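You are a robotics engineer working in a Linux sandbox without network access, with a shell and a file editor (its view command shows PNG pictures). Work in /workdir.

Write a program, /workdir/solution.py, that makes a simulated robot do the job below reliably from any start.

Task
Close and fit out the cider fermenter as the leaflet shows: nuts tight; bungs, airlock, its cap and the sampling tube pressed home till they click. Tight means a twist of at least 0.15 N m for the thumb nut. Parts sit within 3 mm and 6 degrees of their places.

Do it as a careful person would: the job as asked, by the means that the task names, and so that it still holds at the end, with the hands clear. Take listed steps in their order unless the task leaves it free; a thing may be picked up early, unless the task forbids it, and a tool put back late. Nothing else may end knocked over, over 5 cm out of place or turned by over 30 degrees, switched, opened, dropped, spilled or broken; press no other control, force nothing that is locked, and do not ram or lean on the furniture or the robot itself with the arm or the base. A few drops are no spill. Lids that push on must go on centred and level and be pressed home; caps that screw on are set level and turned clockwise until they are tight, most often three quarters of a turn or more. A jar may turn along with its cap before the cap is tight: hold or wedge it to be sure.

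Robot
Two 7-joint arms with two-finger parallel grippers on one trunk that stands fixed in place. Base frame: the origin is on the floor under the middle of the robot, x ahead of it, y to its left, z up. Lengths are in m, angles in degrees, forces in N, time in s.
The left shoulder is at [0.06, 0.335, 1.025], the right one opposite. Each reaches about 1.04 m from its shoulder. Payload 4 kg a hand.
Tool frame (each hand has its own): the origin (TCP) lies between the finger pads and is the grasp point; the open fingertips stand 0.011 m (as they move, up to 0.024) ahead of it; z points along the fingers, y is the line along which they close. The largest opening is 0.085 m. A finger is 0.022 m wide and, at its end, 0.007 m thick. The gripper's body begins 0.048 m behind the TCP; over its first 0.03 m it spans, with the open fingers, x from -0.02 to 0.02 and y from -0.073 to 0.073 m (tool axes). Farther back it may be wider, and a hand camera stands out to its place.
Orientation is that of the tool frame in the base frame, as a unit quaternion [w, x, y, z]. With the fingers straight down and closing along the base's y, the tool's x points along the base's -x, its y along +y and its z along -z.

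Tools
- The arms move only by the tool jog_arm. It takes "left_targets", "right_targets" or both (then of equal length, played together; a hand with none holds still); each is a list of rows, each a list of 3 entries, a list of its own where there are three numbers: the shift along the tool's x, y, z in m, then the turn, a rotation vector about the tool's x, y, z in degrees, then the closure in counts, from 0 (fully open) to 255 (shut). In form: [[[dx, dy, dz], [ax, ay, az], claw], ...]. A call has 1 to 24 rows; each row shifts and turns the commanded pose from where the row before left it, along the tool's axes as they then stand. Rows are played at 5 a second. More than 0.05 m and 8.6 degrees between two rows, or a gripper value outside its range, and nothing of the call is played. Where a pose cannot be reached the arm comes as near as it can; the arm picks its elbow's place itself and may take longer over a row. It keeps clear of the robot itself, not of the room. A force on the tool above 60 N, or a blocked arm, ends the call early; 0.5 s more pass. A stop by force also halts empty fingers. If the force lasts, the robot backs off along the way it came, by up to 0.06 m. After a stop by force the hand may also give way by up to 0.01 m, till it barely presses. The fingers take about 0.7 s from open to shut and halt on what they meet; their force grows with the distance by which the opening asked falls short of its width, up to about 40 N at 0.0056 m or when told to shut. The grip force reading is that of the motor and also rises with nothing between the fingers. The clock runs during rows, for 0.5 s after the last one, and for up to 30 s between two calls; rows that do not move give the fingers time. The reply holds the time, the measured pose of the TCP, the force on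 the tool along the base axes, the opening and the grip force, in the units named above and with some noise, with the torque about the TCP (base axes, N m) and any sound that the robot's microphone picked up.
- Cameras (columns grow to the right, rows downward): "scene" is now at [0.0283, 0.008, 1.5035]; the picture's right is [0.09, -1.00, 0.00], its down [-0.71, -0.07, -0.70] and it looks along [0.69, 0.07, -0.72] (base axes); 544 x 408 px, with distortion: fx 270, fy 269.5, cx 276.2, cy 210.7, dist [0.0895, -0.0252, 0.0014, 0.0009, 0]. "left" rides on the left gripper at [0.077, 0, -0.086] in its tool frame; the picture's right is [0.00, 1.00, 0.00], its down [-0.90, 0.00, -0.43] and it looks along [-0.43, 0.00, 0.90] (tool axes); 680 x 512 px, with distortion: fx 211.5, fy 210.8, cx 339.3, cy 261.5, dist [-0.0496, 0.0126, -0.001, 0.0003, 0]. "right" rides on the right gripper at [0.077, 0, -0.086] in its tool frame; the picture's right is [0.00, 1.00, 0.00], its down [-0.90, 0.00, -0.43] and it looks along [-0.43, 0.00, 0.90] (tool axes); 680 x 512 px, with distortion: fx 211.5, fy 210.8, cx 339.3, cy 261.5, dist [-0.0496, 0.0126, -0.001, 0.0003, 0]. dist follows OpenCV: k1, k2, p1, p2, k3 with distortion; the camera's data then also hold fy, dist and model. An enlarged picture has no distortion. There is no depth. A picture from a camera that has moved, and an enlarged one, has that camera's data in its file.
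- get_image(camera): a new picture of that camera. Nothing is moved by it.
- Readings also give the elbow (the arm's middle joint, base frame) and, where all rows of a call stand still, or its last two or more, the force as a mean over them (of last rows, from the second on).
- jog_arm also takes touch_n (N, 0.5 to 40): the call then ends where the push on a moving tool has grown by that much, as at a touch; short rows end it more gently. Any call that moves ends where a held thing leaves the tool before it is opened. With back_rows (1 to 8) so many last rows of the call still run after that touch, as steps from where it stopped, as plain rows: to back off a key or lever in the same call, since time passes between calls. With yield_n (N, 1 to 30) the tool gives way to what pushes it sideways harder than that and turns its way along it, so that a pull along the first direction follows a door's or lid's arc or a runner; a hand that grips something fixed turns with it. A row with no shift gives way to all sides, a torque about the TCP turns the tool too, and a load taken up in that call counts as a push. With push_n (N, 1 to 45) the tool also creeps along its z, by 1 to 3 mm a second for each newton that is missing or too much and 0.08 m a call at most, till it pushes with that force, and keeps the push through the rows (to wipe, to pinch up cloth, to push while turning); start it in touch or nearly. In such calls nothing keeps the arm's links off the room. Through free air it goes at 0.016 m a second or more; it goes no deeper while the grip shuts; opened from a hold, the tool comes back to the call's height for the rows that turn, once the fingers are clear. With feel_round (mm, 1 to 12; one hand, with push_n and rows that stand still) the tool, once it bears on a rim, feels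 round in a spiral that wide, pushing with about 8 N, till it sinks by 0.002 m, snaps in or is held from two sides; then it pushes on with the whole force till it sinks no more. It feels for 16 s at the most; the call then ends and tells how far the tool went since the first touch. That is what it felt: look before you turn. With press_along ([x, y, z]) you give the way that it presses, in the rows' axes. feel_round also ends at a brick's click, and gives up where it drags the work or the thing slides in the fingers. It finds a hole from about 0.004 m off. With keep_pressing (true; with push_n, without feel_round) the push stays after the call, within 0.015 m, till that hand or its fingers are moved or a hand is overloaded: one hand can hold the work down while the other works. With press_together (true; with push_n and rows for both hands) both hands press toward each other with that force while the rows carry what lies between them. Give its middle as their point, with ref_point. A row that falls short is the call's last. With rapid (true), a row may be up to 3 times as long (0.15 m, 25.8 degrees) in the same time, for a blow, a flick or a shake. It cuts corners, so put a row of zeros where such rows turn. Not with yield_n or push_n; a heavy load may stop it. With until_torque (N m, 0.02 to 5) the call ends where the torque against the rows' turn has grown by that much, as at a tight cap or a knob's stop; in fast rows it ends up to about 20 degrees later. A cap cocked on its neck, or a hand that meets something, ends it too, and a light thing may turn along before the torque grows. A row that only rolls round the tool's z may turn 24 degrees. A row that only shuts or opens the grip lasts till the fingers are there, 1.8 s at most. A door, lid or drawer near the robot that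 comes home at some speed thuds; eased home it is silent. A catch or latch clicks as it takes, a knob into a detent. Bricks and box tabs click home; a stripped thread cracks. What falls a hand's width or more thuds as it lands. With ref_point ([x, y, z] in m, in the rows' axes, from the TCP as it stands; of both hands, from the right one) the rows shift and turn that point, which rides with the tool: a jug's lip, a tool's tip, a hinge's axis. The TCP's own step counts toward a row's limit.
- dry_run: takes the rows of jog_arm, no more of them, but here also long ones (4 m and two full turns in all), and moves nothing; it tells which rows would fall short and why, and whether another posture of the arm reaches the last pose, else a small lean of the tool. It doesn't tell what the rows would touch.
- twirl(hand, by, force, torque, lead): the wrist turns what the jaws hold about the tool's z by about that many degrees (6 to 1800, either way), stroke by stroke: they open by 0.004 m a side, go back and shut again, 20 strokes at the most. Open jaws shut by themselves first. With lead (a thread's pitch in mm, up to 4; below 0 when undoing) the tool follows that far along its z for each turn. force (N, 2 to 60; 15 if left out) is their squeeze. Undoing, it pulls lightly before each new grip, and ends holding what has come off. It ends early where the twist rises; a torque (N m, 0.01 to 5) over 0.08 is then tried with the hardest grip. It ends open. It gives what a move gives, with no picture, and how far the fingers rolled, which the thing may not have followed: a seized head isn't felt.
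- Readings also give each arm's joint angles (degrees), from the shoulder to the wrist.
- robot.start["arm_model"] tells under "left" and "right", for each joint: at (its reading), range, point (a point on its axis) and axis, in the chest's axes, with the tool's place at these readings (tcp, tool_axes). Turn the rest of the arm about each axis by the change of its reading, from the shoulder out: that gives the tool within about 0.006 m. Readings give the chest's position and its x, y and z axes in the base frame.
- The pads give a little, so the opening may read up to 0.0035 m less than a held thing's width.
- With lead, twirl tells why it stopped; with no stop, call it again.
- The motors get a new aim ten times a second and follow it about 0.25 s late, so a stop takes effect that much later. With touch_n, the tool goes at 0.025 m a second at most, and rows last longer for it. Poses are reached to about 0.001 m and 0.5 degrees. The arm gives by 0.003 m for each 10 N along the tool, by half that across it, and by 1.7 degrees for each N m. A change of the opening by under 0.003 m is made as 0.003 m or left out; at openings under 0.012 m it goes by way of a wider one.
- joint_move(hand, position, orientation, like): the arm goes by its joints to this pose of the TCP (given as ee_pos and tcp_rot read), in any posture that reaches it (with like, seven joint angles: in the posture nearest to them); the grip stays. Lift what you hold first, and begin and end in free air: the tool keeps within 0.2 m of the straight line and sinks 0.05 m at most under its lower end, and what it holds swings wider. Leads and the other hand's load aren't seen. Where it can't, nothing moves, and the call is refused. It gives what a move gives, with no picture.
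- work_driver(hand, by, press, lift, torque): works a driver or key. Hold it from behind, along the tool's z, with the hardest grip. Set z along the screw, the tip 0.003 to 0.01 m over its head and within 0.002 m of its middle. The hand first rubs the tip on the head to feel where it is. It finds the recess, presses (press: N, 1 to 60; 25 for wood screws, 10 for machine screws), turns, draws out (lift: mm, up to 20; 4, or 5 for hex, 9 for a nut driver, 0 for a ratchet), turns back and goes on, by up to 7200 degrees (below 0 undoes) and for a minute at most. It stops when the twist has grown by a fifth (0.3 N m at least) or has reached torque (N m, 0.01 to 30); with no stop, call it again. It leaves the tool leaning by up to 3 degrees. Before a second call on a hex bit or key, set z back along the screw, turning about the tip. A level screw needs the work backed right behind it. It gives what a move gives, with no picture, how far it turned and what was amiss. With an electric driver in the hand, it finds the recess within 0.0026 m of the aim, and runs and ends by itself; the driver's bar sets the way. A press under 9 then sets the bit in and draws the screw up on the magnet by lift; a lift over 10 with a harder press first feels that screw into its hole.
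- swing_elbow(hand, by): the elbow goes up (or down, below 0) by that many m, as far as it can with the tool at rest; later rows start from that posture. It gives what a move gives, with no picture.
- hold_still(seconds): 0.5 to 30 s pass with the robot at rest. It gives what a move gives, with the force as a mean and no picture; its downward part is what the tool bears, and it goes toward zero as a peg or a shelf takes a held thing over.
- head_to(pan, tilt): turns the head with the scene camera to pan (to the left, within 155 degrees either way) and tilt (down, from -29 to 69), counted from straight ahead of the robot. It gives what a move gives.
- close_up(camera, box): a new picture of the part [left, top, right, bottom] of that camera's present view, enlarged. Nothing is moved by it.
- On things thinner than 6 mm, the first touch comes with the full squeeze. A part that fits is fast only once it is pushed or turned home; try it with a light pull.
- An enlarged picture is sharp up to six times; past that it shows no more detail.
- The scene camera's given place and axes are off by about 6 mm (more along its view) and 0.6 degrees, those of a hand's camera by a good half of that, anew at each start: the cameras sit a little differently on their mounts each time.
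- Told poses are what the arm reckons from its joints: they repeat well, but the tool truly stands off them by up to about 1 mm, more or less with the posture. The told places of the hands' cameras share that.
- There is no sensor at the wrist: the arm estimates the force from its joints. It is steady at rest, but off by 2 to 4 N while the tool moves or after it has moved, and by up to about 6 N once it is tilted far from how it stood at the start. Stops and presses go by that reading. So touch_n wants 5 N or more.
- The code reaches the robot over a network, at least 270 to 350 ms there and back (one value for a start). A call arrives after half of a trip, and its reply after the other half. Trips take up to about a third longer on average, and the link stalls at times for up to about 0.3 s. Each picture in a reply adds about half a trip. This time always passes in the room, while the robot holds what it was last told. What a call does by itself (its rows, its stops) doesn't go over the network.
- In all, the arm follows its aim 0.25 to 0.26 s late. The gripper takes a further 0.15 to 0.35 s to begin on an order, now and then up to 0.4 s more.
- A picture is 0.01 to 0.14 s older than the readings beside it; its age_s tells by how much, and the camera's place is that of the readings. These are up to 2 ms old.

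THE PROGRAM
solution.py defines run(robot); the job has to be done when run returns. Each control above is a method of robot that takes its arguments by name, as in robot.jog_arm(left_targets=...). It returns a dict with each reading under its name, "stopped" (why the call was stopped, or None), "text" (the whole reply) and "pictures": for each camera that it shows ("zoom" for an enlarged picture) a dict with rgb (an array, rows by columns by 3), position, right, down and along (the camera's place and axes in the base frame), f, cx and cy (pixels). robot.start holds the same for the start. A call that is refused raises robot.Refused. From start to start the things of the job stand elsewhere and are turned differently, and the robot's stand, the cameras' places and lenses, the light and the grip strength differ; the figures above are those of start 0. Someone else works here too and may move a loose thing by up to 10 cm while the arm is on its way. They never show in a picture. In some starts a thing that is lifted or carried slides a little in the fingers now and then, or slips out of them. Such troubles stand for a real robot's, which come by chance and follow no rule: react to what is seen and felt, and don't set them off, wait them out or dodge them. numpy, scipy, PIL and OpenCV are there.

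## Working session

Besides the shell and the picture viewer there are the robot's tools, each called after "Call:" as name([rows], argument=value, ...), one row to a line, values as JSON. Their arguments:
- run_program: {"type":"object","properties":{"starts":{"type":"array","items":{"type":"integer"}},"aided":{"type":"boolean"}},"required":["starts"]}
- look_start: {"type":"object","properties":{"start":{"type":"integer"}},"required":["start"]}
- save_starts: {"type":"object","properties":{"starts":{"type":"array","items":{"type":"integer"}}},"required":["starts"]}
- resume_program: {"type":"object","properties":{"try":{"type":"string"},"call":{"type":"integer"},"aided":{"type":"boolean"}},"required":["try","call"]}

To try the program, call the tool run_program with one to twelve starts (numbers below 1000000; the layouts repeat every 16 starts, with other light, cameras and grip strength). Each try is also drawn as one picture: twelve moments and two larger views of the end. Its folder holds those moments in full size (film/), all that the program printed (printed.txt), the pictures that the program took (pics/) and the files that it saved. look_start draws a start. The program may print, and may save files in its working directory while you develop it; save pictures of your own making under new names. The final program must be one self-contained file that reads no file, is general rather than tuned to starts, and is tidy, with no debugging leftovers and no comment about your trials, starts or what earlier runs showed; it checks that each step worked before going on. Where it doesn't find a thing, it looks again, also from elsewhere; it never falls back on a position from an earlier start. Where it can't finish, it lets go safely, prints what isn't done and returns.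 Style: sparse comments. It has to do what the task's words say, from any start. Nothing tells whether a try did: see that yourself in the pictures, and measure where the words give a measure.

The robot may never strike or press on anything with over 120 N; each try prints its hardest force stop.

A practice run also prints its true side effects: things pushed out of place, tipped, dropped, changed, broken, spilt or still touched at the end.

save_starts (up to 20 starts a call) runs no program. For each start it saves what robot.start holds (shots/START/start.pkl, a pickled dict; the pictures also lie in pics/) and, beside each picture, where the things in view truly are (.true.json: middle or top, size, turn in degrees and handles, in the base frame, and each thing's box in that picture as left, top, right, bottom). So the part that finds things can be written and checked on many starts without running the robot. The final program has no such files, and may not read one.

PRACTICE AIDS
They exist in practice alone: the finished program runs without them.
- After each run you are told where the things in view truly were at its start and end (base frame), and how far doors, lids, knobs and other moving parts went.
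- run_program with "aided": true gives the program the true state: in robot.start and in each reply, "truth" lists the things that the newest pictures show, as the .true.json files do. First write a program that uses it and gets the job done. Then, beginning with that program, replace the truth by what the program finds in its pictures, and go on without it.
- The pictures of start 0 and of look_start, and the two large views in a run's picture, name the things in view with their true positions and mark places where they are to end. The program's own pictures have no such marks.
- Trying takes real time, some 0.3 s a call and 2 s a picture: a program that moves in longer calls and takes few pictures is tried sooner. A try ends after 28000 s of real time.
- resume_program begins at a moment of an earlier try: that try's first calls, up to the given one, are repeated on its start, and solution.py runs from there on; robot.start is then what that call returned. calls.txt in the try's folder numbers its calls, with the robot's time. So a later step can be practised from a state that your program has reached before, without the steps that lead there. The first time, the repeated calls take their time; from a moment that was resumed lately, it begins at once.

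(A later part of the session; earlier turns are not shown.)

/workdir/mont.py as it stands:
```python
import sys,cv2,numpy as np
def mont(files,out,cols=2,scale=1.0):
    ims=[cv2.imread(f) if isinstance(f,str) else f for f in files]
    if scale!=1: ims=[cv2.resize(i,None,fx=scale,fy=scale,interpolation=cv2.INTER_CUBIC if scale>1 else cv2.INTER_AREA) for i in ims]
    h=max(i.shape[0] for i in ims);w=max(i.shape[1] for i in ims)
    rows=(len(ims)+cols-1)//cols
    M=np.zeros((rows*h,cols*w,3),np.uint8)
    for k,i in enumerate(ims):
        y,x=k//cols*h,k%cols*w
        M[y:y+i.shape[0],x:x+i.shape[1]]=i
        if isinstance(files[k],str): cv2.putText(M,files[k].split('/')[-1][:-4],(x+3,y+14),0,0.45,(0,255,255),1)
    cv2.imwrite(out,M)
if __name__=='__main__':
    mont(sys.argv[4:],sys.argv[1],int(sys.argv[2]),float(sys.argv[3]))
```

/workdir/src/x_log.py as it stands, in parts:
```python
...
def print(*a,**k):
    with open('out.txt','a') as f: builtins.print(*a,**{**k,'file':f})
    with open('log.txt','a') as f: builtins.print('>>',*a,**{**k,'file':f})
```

Call:
run_program(starts=[208,209,210,211,212,213,214,215])

```text
start 208: the program ran to its end; ended at 1531 s after 583 calls; force stops 0; side effects: none; picture: runs/031_start208/film.png
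truly, at the start (base frame, m): cider fermenter middle [0.728, 0.057, 0.828], turned -101.0 degrees; seal ring middle [0.881, -0.321, 0.752], turned -46.0 degrees; fermenter lid middle [0.805, 0.382, 0.771], turned -90.0 degrees; airlock bell middle [0.708, -0.318, 0.767], turned 42.0 degrees; thermometer middle [0.69, -0.217, 0.761], turned 20.0 degrees; thumb nut middle [0.729, 0.204, 0.749], turned 153.0 degrees; thumb nut middle [0.567, 0.232, 0.749], turned 67.0 degrees; red bung middle [0.666, 0.488, 0.764], turned -90.0 degrees; blue bung middle [0.666, 0.436, 0.764], turned -90.0 degrees; yellow bung middle [0.668, 0.533, 0.753], turned 108.0 degrees; airlock body middle [0.584, 0.055, 0.756], turned -51.0 degrees; airlock cap middle [0.728, -0.395, 0.76], turned -177.0 degrees; sampling tube middle [0.714, -0.154, 0.81], turned -76.0 degrees; lid board middle [0.76, 0.382, 0.752], turned -90.0 degrees
truly, at the end (base frame, m): cider fermenter middle [0.729, 0.056, 0.828], turned -104.0 degrees; seal ring middle [0.717, 0.059, 0.89], turned -12.0 degrees; fermenter lid middle [0.732, 0.055, 0.904], turned -104.0 degrees; airlock bell middle [0.747, 0.05, 0.964], turned 44.0 degrees; thermometer middle [0.709, 0.088, 0.89], turned 98.0 degrees; thumb nut middle [0.737, 0.139, 0.912], turned -97.0 degrees; thumb nut middle [0.698, -0.022, 0.912], turned 0.0 degrees; red bung middle [0.748, 0.051, 0.913], turned -119.0 degrees; blue bung middle [0.709, 0.088, 0.913], turned -102.0 degrees; yellow bung middle [0.696, 0.036, 0.913], turned 20.0 degrees; airlock body middle [0.748, 0.051, 0.94], turned -150.0 degrees; airlock cap middle [0.748, 0.051, 0.975], turned -122.0 degrees; sampling tube middle [0.696, 0.036, 0.897], turned -73.0 degrees
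The seal ring is in place.
The lid is in place.
The first nut is tight.
The second nut is tight.
The red bung is clicked home.
The blue bung is clicked home.
The yellow bung is clicked home.
The airlock body is clicked home.
Trouble: no clear way for the left arm.
The bell is in place.
The airlock cap is clicked home.
The thermometer is in place.
The sampling tube is clicked home.
The fermenter is closed and fitted out.

start 209: the program ran to its end; ended at 1598 s after 582 calls; force stops 0; side effects: none; picture: runs/031_start209/film.png
truly, at the start (base frame, m): cider fermenter middle [0.692, 0.041, 0.828], turned -86.0 degrees; seal ring middle [0.81, -0.364, 0.754], turned -129.0 degrees; fermenter lid middle [0.762, 0.312, 0.771], turned -100.0 degrees; airlock bell middle [0.593, -0.381, 0.767], turned 160.0 degrees; thermometer middle [0.805, -0.183, 0.756], turned 105.0 degrees; thumb nut middle [0.515, 0.223, 0.749], turned -151.0 degrees; thumb nut middle [0.543, -0.048, 0.749], turned 94.0 degrees; red bung middle [0.644, 0.441, 0.764], turned -100.0 degrees; blue bung middle [0.635, 0.39, 0.764], turned -100.0 degrees; yellow bung middle [0.63, 0.486, 0.753], turned 0.0 degrees; airlock body middle [0.68, -0.164, 0.766], turned -63.0 degrees; airlock cap middle [0.656, -0.347, 0.762], turned 173.0 degrees; sampling tube middle [0.726, -0.209, 0.81], turned -100.0 degrees; lid board middle [0.719, 0.32, 0.752], turned -100.0 degrees
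truly, at the end (base frame, m): cider fermenter middle [0.692, 0.04, 0.828], turned -86.0 degrees; seal ring middle [0.68, 0.04, 0.89], turned -80.0 degrees; fermenter lid middle [0.694, 0.041, 0.904], turned -86.0 degrees; airlock bell middle [0.712, 0.042, 0.964], turned 178.0 degrees; thermometer middle [0.662, 0.066, 0.89], turned 102.0 degrees; thumb nut middle [0.686, -0.043, 0.912], turned 146.0 degrees; thumb nut middle [0.674, 0.122, 0.912], turned 74.0 degrees; red bung middle [0.711, 0.043, 0.913], turned -138.0 degrees; blue bung middle [0.663, 0.066, 0.913], turned -111.0 degrees; yellow bung middle [0.667, 0.012, 0.913], turned -3.0 degrees; airlock body middle [0.711, 0.043, 0.94], turned 99.0 degrees; airlock cap middle [0.711, 0.043, 0.975], turned 177.0 degrees; sampling tube middle [0.667, 0.012, 0.897], turned -82.0 degrees
The seal ring is in place.
The lid is in place.
The first nut is tight.
The second nut is tight.
The red bung is clicked home.
The blue bung is clicked home.
The yellow bung is clicked home.
The airlock body is clicked home.
The bell is in place.
The airlock cap is clicked home.
The thermometer is in place.
The sampling tube is clicked home.
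The fermenter is closed and fitted out.

start 210: the program ran to its end; ended at 1838 s after 708 calls; force stops 0; side effects: none; picture: runs/031_start210/film.png
truly, at the start (base frame, m): cider fermenter middle [0.68, -0.015, 0.828], turned -76.0 degrees; seal ring middle [0.814, -0.378, 0.754], turned -31.0 degrees; fermenter lid middle [0.751, 0.336, 0.771], turned -87.0 degrees; airlock bell middle [0.632, -0.346, 0.767], turned -174.0 degrees; thermometer middle [0.904, -0.285, 0.798], turned -151.0 degrees; thumb nut middle [0.516, 0.272, 0.749], turned -58.0 degrees; thumb nut middle [0.574, 0.154, 0.749], turned 80.0 degrees; red bung middle [0.607, 0.433, 0.764], turned -87.0 degrees; blue bung middle [0.61, 0.381, 0.764], turned -87.0 degrees; yellow bung middle [0.698, 0.48, 0.753], turned -133.0 degrees; airlock body middle [0.835, -0.253, 0.763], turned -31.0 degrees; airlock cap middle [0.56, -0.347, 0.762], turned -54.0 degrees; sampling tube middle [0.686, -0.199, 0.81], turned -91.0 degrees; airlock board middle [0.684, -0.294, 0.78], turned -91.0 degrees; lid board middle [0.707, 0.333, 0.752], turned -87.0 degrees
truly, at the end (base frame, m): cider fermenter middle [0.68, -0.015, 0.828], turned -77.0 degrees; seal ring middle [0.669, -0.018, 0.89], turned -48.0 degrees; fermenter lid middle [0.682, -0.015, 0.904], turned -77.0 degrees; airlock bell middle [0.698, -0.011, 0.964], turned -159.0 degrees; thermometer middle [0.647, 0.005, 0.89], turned 30.0 degrees; thumb nut middle [0.649, 0.063, 0.912], turned -90.0 degrees; thumb nut middle [0.688, -0.098, 0.912], turned 31.0 degrees; red bung middle [0.699, -0.011, 0.913], turned -98.0 degrees; blue bung middle [0.647, 0.004, 0.913], turned -98.0 degrees; yellow bung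 middle [0.66, -0.048, 0.913], turned -164.0 degrees; airlock body middle [0.699, -0.011, 0.94], turned 161.0 degrees; airlock cap middle [0.699, -0.011, 0.975], turned 14.0 degrees; sampling tube middle [0.66, -0.048, 0.897], turned -59.0 degrees; lid board middle [0.707, 0.333, 0.752], turned -87.0 degrees
The seal ring is in place.
The lid is in place.
The first nut is tight.
The second nut is tight.
The red bung is clicked home.
The blue bung is clicked home.
The yellow bung is clicked home.
Trouble: no clear way for the right arm.
The airlock body is clicked home.
The bell is in place.
Trouble: the right arm was stopped on its way: stopped (right hand): the held thing left the tool; the commanded pose is now the measured one.
The airlock cap is clicked home.
The thermometer is in place.
The sampling tube is clicked home.
The fermenter is closed and fitted out.

start 211: the program ran to its end; ended at 1581 s after 602 calls; force stops 0; side effects: none; picture: runs/031_start211/film.png
truly, at the start (base frame, m): cider fermenter middle [0.665, 0.078, 0.828], turned -84.0 degrees; seal ring middle [0.812, -0.285, 0.754], turned 66.0 degrees; fermenter lid middle [0.744, 0.375, 0.771], turned -90.0 degrees; airlock bell middle [0.624, -0.249, 0.767], turned -110.0 degrees; thermometer middle [0.727, -0.146, 0.756], turned -162.0 degrees; thumb nut middle [0.815, 0.202, 0.749], turned 143.0 degrees; thumb nut middle [0.521, 0.191, 0.749], turned 28.0 degrees; red bung middle [0.605, 0.48, 0.764], turned -90.0 degrees; blue bung middle [0.605, 0.428, 0.764], turned -90.0 degrees; yellow bung middle [0.548, 0.541, 0.753], turned -120.0 degrees; airlock body middle [0.84, -0.066, 0.756], turned 88.0 degrees; airlock cap middle [0.608, -0.377, 0.762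], turned 57.0 degrees; sampling tube middle [0.66, -0.172, 0.81], turned -86.0 degrees; lid board middle [0.7, 0.375, 0.752], turned -90.0 degrees
truly, at the end (base frame, m): cider fermenter middle [0.664, 0.078, 0.828], turned -84.0 degrees; seal ring middle [0.653, 0.077, 0.89], turned 91.0 degrees; fermenter lid middle [0.666, 0.078, 0.904], turned -84.0 degrees; airlock bell middle [0.683, 0.078, 0.964], turned -118.0 degrees; thermometer middle [0.633, 0.102, 0.89], turned 123.0 degrees; thumb nut middle [0.643, 0.159, 0.912], turned 94.0 degrees; thumb nut middle [0.662, -0.006, 0.912], turned -21.0 degrees; red bung middle [0.683, 0.08, 0.914], turned -90.0 degrees; blue bung middle [0.634, 0.102, 0.913], turned -114.0 degrees; yellow bung middle [0.64, 0.048, 0.913], turned -151.0 degrees; airlock body middle [0.683, 0.08, 0.94], turned -98.0 degrees; airlock cap middle [0.683, 0.08, 0.975], turned 49.0 degrees; sampling tube middle [0.64, 0.048, 0.897], turned -82.0 degrees; lid board middle [0.7, 0.375, 0.752], turned -90.0 degrees
The seal ring is in place.
The lid is in place.
The first nut is tight.
The second nut is tight.
The red bung is clicked home.
The blue bung is clicked home.
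The yellow bung is clicked home.
The airlock body is clicked home.
The bell is in place.
The airlock cap is clicked home.
The thermometer is in place.
The sampling tube is clicked home.
The fermenter is closed and fitted out.

start 212: the program ran to its end; ended at 1710 s after 628 calls; force stops 0; side effects: none; picture: runs/031_start212/film.png
truly, at the start (base frame, m): cider fermenter middle [0.706, 0.022, 0.828], turned -90.0 degrees; seal ring middle [0.809, -0.425, 0.754], turned -126.0 degrees; fermenter lid middle [0.752, 0.336, 0.771], turned -90.0 degrees; airlock bell middle [0.637, -0.374, 0.767], turned -111.0 degrees; thermometer middle [0.844, -0.281, 0.76], turned -24.0 degrees; thumb nut middle [0.519, 0.215, 0.749], turned 135.0 degrees; thumb nut middle [0.69, 0.159, 0.749], turned 111.0 degrees; red bung middle [0.612, 0.44, 0.764], turned -90.0 degrees; blue bung middle [0.613, 0.388, 0.764], turned -90.0 degrees; yellow bung middle [0.549, 0.306, 0.753], turned 37.0 degrees; airlock body middle [0.58, 0.105, 0.756], turned -153.0 degrees; airlock cap middle [0.587, -0.324, 0.762], turned 80.0 degrees; sampling tube middle [0.721, -0.214, 0.81], turned -96.0 degrees
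truly, at the end (base frame, m): cider fermenter middle [0.706, 0.021, 0.828], turned -89.0 degrees; seal ring middle [0.693, 0.022, 0.89], turned -107.0 degrees; fermenter lid middle [0.708, 0.021, 0.904], turned -89.0 degrees; airlock bell middle [0.725, 0.021, 0.964], turned -126.0 degrees; thermometer middle [0.678, 0.047, 0.89], turned -153.0 degrees; thumb nut middle [0.695, -0.062, 0.912], turned 64.0 degrees; thumb nut middle [0.693, 0.104, 0.912], turned -137.0 degrees; red bung middle [0.725, 0.022, 0.913], turned -97.0 degrees; blue bung middle [0.678, 0.048, 0.913], turned -97.0 degrees; yellow bung middle [0.679, -0.006, 0.913], turned 39.0 degrees; airlock body middle [0.725, 0.022, 0.94], turned 106.0 degrees; airlock cap middle [0.725, 0.022, 0.975], turned 49.0 degrees; sampling tube middle [0.679, -0.006, 0.897], turned -80.0 degrees; lid board middle [0.708, 0.336, 0.752], turned -89.0 degrees
The seal ring is in place.
The lid is in place.
The first nut is tight.
The second nut is tight.
The red bung is clicked home.
The blue bung is clicked home.
The yellow bung is clicked home.
The airlock body is clicked home.
The bell is in place.
The airlock cap is clicked home.
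The thermometer is in place.
The sampling tube is clicked home.
The fermenter is closed and fitted out.

start 213: the program ran to its end; ended at 1718 s after 654 calls; force stops 0; side effects: none; picture: runs/031_start213/film.png
truly, at the start (base frame, m): cider fermenter middle [0.668, 0.11, 0.828], turned -92.0 degrees; seal ring middle [0.809, -0.214, 0.754], turned -177.0 degrees; fermenter lid middle [0.775, 0.407, 0.771], turned -97.0 degrees; airlock bell middle [0.746, -0.335, 0.757], turned -105.0 degrees; thermometer middle [0.638, 0.007, 0.798], turned 37.0 degrees; thumb nut middle [0.605, 0.275, 0.749], turned -21.0 degrees; thumb nut middle [0.724, 0.261, 0.751], turned 179.0 degrees; red bung middle [0.651, 0.529, 0.764], turned -97.0 degrees; blue bung middle [0.644, 0.478, 0.764], turned -97.0 degrees; yellow bung middle [0.535, 0.549, 0.753], turned 33.0 degrees; airlock body middle [0.755, -0.04, 0.766], turned -119.0 degrees; airlock cap middle [0.553, -0.265, 0.762], turned 100.0 degrees; sampling tube middle [0.702, -0.061, 0.81], turned -95.0 degrees; lid board middle [0.731, 0.413, 0.752], turned -97.0 degrees; airlock board middle [0.694, -0.156, 0.78], turned -95.0 degrees
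truly, at the end (base frame, m): cider fermenter middle [0.668, 0.11, 0.828], turned -92.0 degrees; seal ring middle [0.656, 0.111, 0.89], turned -152.0 degrees; fermenter lid middle [0.671, 0.11, 0.904], turned -92.0 degrees; airlock bell middle [0.687, 0.109, 0.964], turned -91.0 degrees; thermometer middle [0.643, 0.138, 0.89], turned -157.0 degrees; thumb nut middle [0.66, 0.194, 0.912], turned -63.0 degrees; thumb nut middle [0.653, 0.028, 0.912], turned -41.0 degrees; red bung middle [0.687, 0.11, 0.913], turned -132.0 degrees; blue bung middle [0.642, 0.138, 0.913], turned -130.0 degrees; yellow bung middle [0.64, 0.085, 0.913], turned -9.0 degrees; airlock body middle [0.687, 0.11, 0.94], turned -118.0 degrees; airlock cap middle [0.687, 0.11, 0.975], turned 128.0 degrees; sampling tube middle [0.64, 0.085, 0.897], turned -77.0 degrees; lid board middle [0.731, 0.413, 0.752], turned -97.0 degrees
The seal ring is in place.
The lid is in place.
Trouble: the first nut is not where it was.
The first nut is tight.
The second nut is tight.
The red bung is clicked home.
The blue bung is clicked home.
The yellow bung is clicked home.
The airlock body is clicked home.
The bell is in place.
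The airlock cap is clicked home.
Trouble: no clear way for the right arm.
The thermometer is in place.
The sampling tube is clicked home.
The fermenter is closed and fitted out.

start 214: the program ran to its end; ended at 1620 s after 613 calls; force stops 0; side effects: none; picture: runs/031_start214/film.png
truly, at the start (base frame, m): cider fermenter middle [0.692, 0.095, 0.828], turned -85.0 degrees; seal ring middle [0.792, -0.272, 0.754], turned -108.0 degrees; fermenter lid middle [0.751, 0.363, 0.771], turned -90.0 degrees; airlock bell middle [0.535, -0.228, 0.757], turned 154.0 degrees; thermometer middle [0.741, -0.197, 0.808], turned 125.0 degrees; thumb nut middle [0.523, 0.284, 0.749], turned 114.0 degrees; thumb nut middle [0.749, 0.233, 0.759], turned 22.0 degrees; red bung middle [0.613, 0.469, 0.764], turned -90.0 degrees; blue bung middle [0.612, 0.417, 0.764], turned -90.0 degrees; yellow bung middle [0.661, 0.513, 0.753], turned -153.0 degrees; airlock body middle [0.571, 0.073, 0.756], turned -35.0 degrees; airlock cap middle [0.618, -0.23, 0.762], turned 47.0 degrees; sampling tube middle [0.688, -0.143, 0.81], turned -90.0 degrees
truly, at the end (base frame, m): cider fermenter middle [0.691, 0.095, 0.828], turned -85.0 degrees; seal ring middle [0.68, 0.095, 0.89], turned -144.0 degrees; fermenter lid middle [0.694, 0.095, 0.904], turned -85.0 degrees; airlock bell middle [0.711, 0.097, 0.964], turned -172.0 degrees; thermometer middle [0.662, 0.12, 0.89], turned 138.0 degrees; thumb nut middle [0.673, 0.177, 0.912], turned 82.0 degrees; thumb nut middle [0.686, 0.011, 0.912], turned 86.0 degrees; red bung middle [0.711, 0.096, 0.913], turned -92.0 degrees; blue bung middle [0.662, 0.119, 0.913], turned -116.0 degrees; yellow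 bung middle [0.667, 0.066, 0.913], turned 177.0 degrees; airlock body middle [0.711, 0.096, 0.94], turned -144.0 degrees; airlock cap middle [0.711, 0.096, 0.975], turned 67.0 degrees; sampling tube middle [0.667, 0.066, 0.897], turned -90.0 degrees; lid board middle [0.707, 0.363, 0.752], turned -90.0 degrees
The seal ring is in place.
The lid is in place.
The first nut is tight.
The second nut is tight.
The red bung is clicked home.
The blue bung is clicked home.
The yellow bung is clicked home.
The airlock body is clicked home.
The bell is in place.
The airlock cap is clicked home.
The thermometer is in place.
Trouble: the sampling tube slipped out of the fingers.
The sampling tube is clicked home.
The fermenter is closed and fitted out.

start 215: the program ran to its end; ended at 1690 s after 615 calls; force stops 0; side effects: none; picture: runs/031_start215/film.png
truly, at the start (base frame, m): cider fermenter middle [0.676, 0.001, 0.828], turned -108.0 degrees; seal ring middle [0.822, -0.328, 0.754], turned -103.0 degrees; fermenter lid middle [0.772, 0.336, 0.771], turned -88.0 degrees; airlock bell middle [0.565, -0.293, 0.767], turned -141.0 degrees; thermometer middle [0.831, -0.225, 0.761], turned -22.0 degrees; thumb nut middle [0.514, 0.066, 0.749], turned 106.0 degrees; thumb nut middle [0.558, 0.164, 0.749], turned -61.0 degrees; red bung middle [0.629, 0.437, 0.764], turned -88.0 degrees; blue bung middle [0.631, 0.385, 0.764], turned -88.0 degrees; yellow bung middle [0.586, 0.511, 0.753], turned 147.0 degrees; airlock body middle [0.579, -0.217, 0.766], turned 56.0 degrees; airlock cap middle [0.618, -0.339, 0.762], turned -95.0 degrees; sampling tube middle [0.678, -0.183, 0.81], turned -86.0 degrees; airlock board middle [0.686, -0.278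, 0.78], turned -86.0 degrees; lid board middle [0.728, 0.335, 0.752], turned -88.0 degrees
truly, at the end (base frame, m): cider fermenter middle [0.676, 0.002, 0.828], turned -107.0 degrees; seal ring middle [0.664, 0.006, 0.89], turned -121.0 degrees; fermenter lid middle [0.678, 0.002, 0.904], turned -107.0 degrees; airlock bell middle [0.693, -0.003, 0.964], turned -112.0 degrees; thermometer middle [0.657, 0.037, 0.89], turned 90.0 degrees; thumb nut middle [0.64, -0.074, 0.912], turned 26.0 degrees; thumb nut middle [0.689, 0.085, 0.912], turned -94.0 degrees; red bung middle [0.694, -0.003, 0.913], turned -120.0 degrees; blue bung middle [0.657, 0.036, 0.913], turned -99.0 degrees; yellow bung middle [0.642, -0.015, 0.913], turned 125.0 degrees; airlock body middle [0.694, -0.003, 0.94], turned 147.0 degrees; airlock cap middle [0.694, -0.003, 0.975], turned -96.0 degrees; sampling tube middle [0.642, -0.015, 0.897], turned -90.0 degrees
The seal ring is in place.
The lid is in place.
The first nut is tight.
The second nut is tight.
The red bung is clicked home.
The blue bung is clicked home.
The yellow bung is clicked home.
Trouble: the airlock body slipped out of the fingers.
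The airlock body is clicked home.
The bell is in place.
The airlock cap is clicked home.
The thermometer is in place.
The sampling tube is clicked home.
The fermenter is closed and fitted out.
```

```bash
cd /workdir && cmp solution.py bak/final_031.py && echo same; ls runs/031_start208 runs/031_start208/film; head -c 1200 runs/031_start208/calls.txt; for s in 208 209 210 211 212 213 214 215; do echo "$s: $(grep -c twirl runs/031_start$s/calls.txt) twirl calls"; done; python3 -c "
from PIL import Image; print(Image.open('runs/031_start208/film.png').size)"
```

```text
same
runs/031_start208:
calls.txt
film
film.png
pics
printed.txt
solution.py

runs/031_start208/film:
00_0s.png
01_44s.png
02_78s.png
03_146s.png
04_185s.png
05_266s.png
06_331s.png
07_598s.png
08_797s.png
09_1129s.png
10_1319s.png
11_1531s.png
1 5.9 s joint_move
2 12.0 s joint_move
3 12.4 s close_up
4 16.5 s close_up
5 23.1 s joint_move
6 23.4 s close_up
7 26.0 s joint_move
8 26.3 s close_up
9 29.7 s joint_move
10 30.0 s close_up
11 35.9 s joint_move
12 36.2 s close_up
13 40.2 s joint_move
14 44.4 s joint_move
15 44.7 s close_up
16 48.5 s joint_move
17 48.9 s close_up
18 57.3 s joint_move
19 57.7 s close_up
20 61.5 s joint_move
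21 61.9 s close_up
22 64.8 s joint_move
23 65.1 s close_up
24 68.5 s joint_move
25 68.8 s close_up
26 71.8 s joint_move
27 72.1 s close_up
28 75.0 s joint_move
29 75.3 s close_up
30 78.2 s joint_move
31 78.5 s close_up
32 82.3 s joint_move
33 82.7 s close_up
34 85.4 s joint_move
35 85.8 s close_up
36 90.2 s joint_move
37 90.5 s close_up
38 92.1 s joint_move
39 94.9 s joint_move
40 95.2 s close_up
41 98.4 s joint_move
42 98.8 s close_up
43 101.9 s joint_move
44 102.2 s close_up
45 105.1 s joint_move
46 105.4 s close_up
47 108.3 s joint_move
48 108.7 s close_up
49 112.6 s joint_move
50 112.9 s close_up
51 145.8 s joint_move
52 146.1 s close_up
53 148.6 s joint_move
54 151.3 s joint_move
55 151.7 s close_up
56 155.6 s jog_arm
57 158.0 s joint_move
58 159.9 s joint_move
59 161.0 s jog_arm
60 161.4 s c208: 6 twirl calls
209: 6 twirl calls
210: 6 twirl calls
211: 6 twirl calls
212: 6 twirl calls
213: 6 twirl calls
214: 6 twirl calls
215: 6 twirl calls
(1280, 1000)
```

View /workdir/runs/031_start210/film.png

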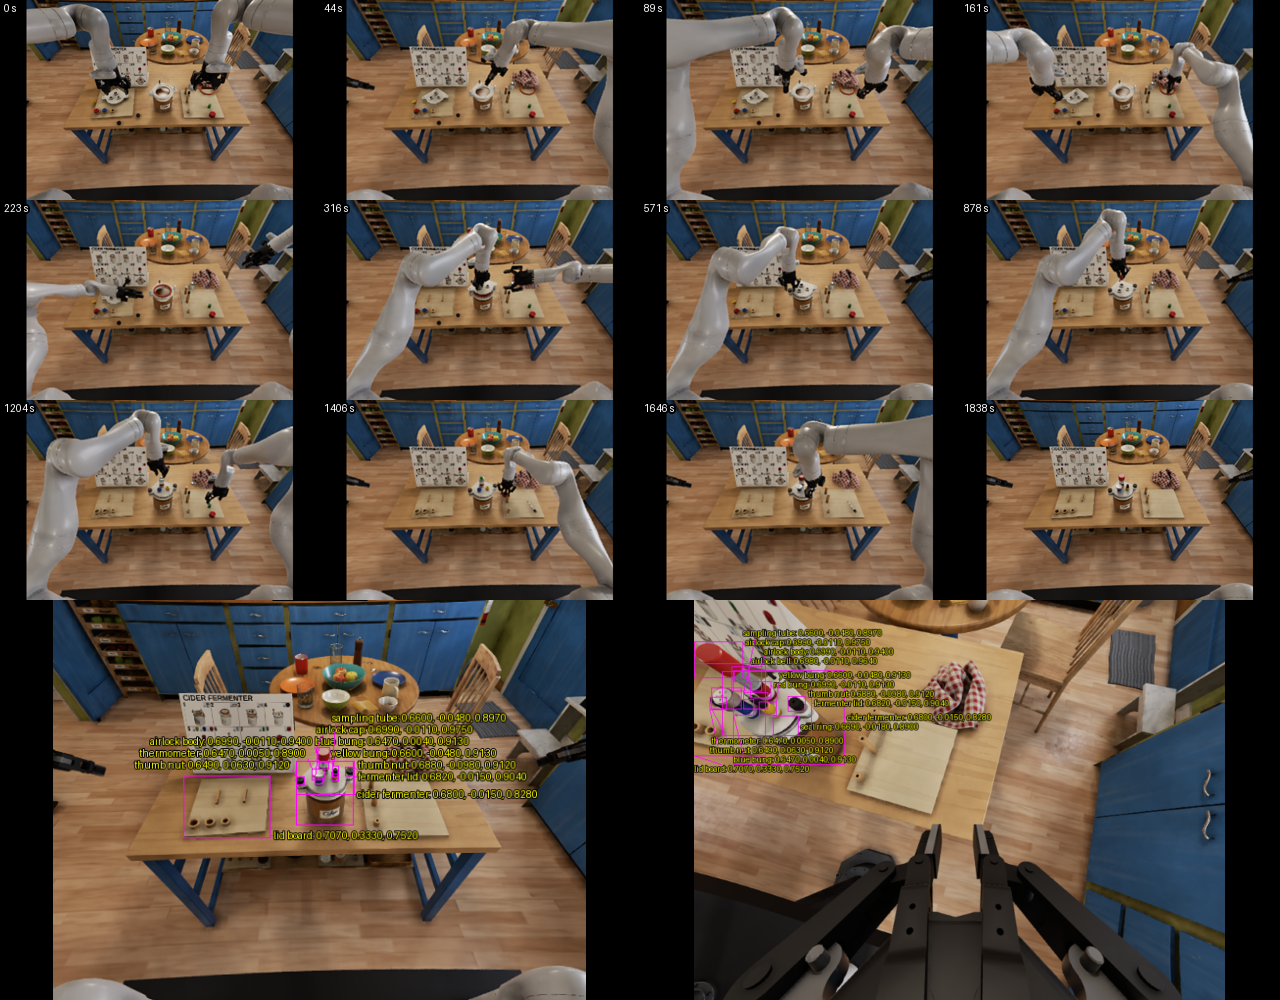

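```bash
cd /workdir && for s in 208 209 210 211 212 213 214 215; do ls runs/031_start$s/pics/*.png | tail -2; done > /tmp/l.txt; python3 mont.py /tmp/m031.png 4 0.6 $(cat /tmp/l.txt); grep -v "joint_move$\|close_up$\|jog_arm$" runs/031_start210/calls.txt | head -30
```

```text
180 444.9 s twirl
181 505.0 s twirl
182 571.4 s twirl
219 705.5 s twirl
220 765.9 s twirl
221 832.6 s twirl
363 1096.9 s hold_still
464 1302.6 s hold_still
```

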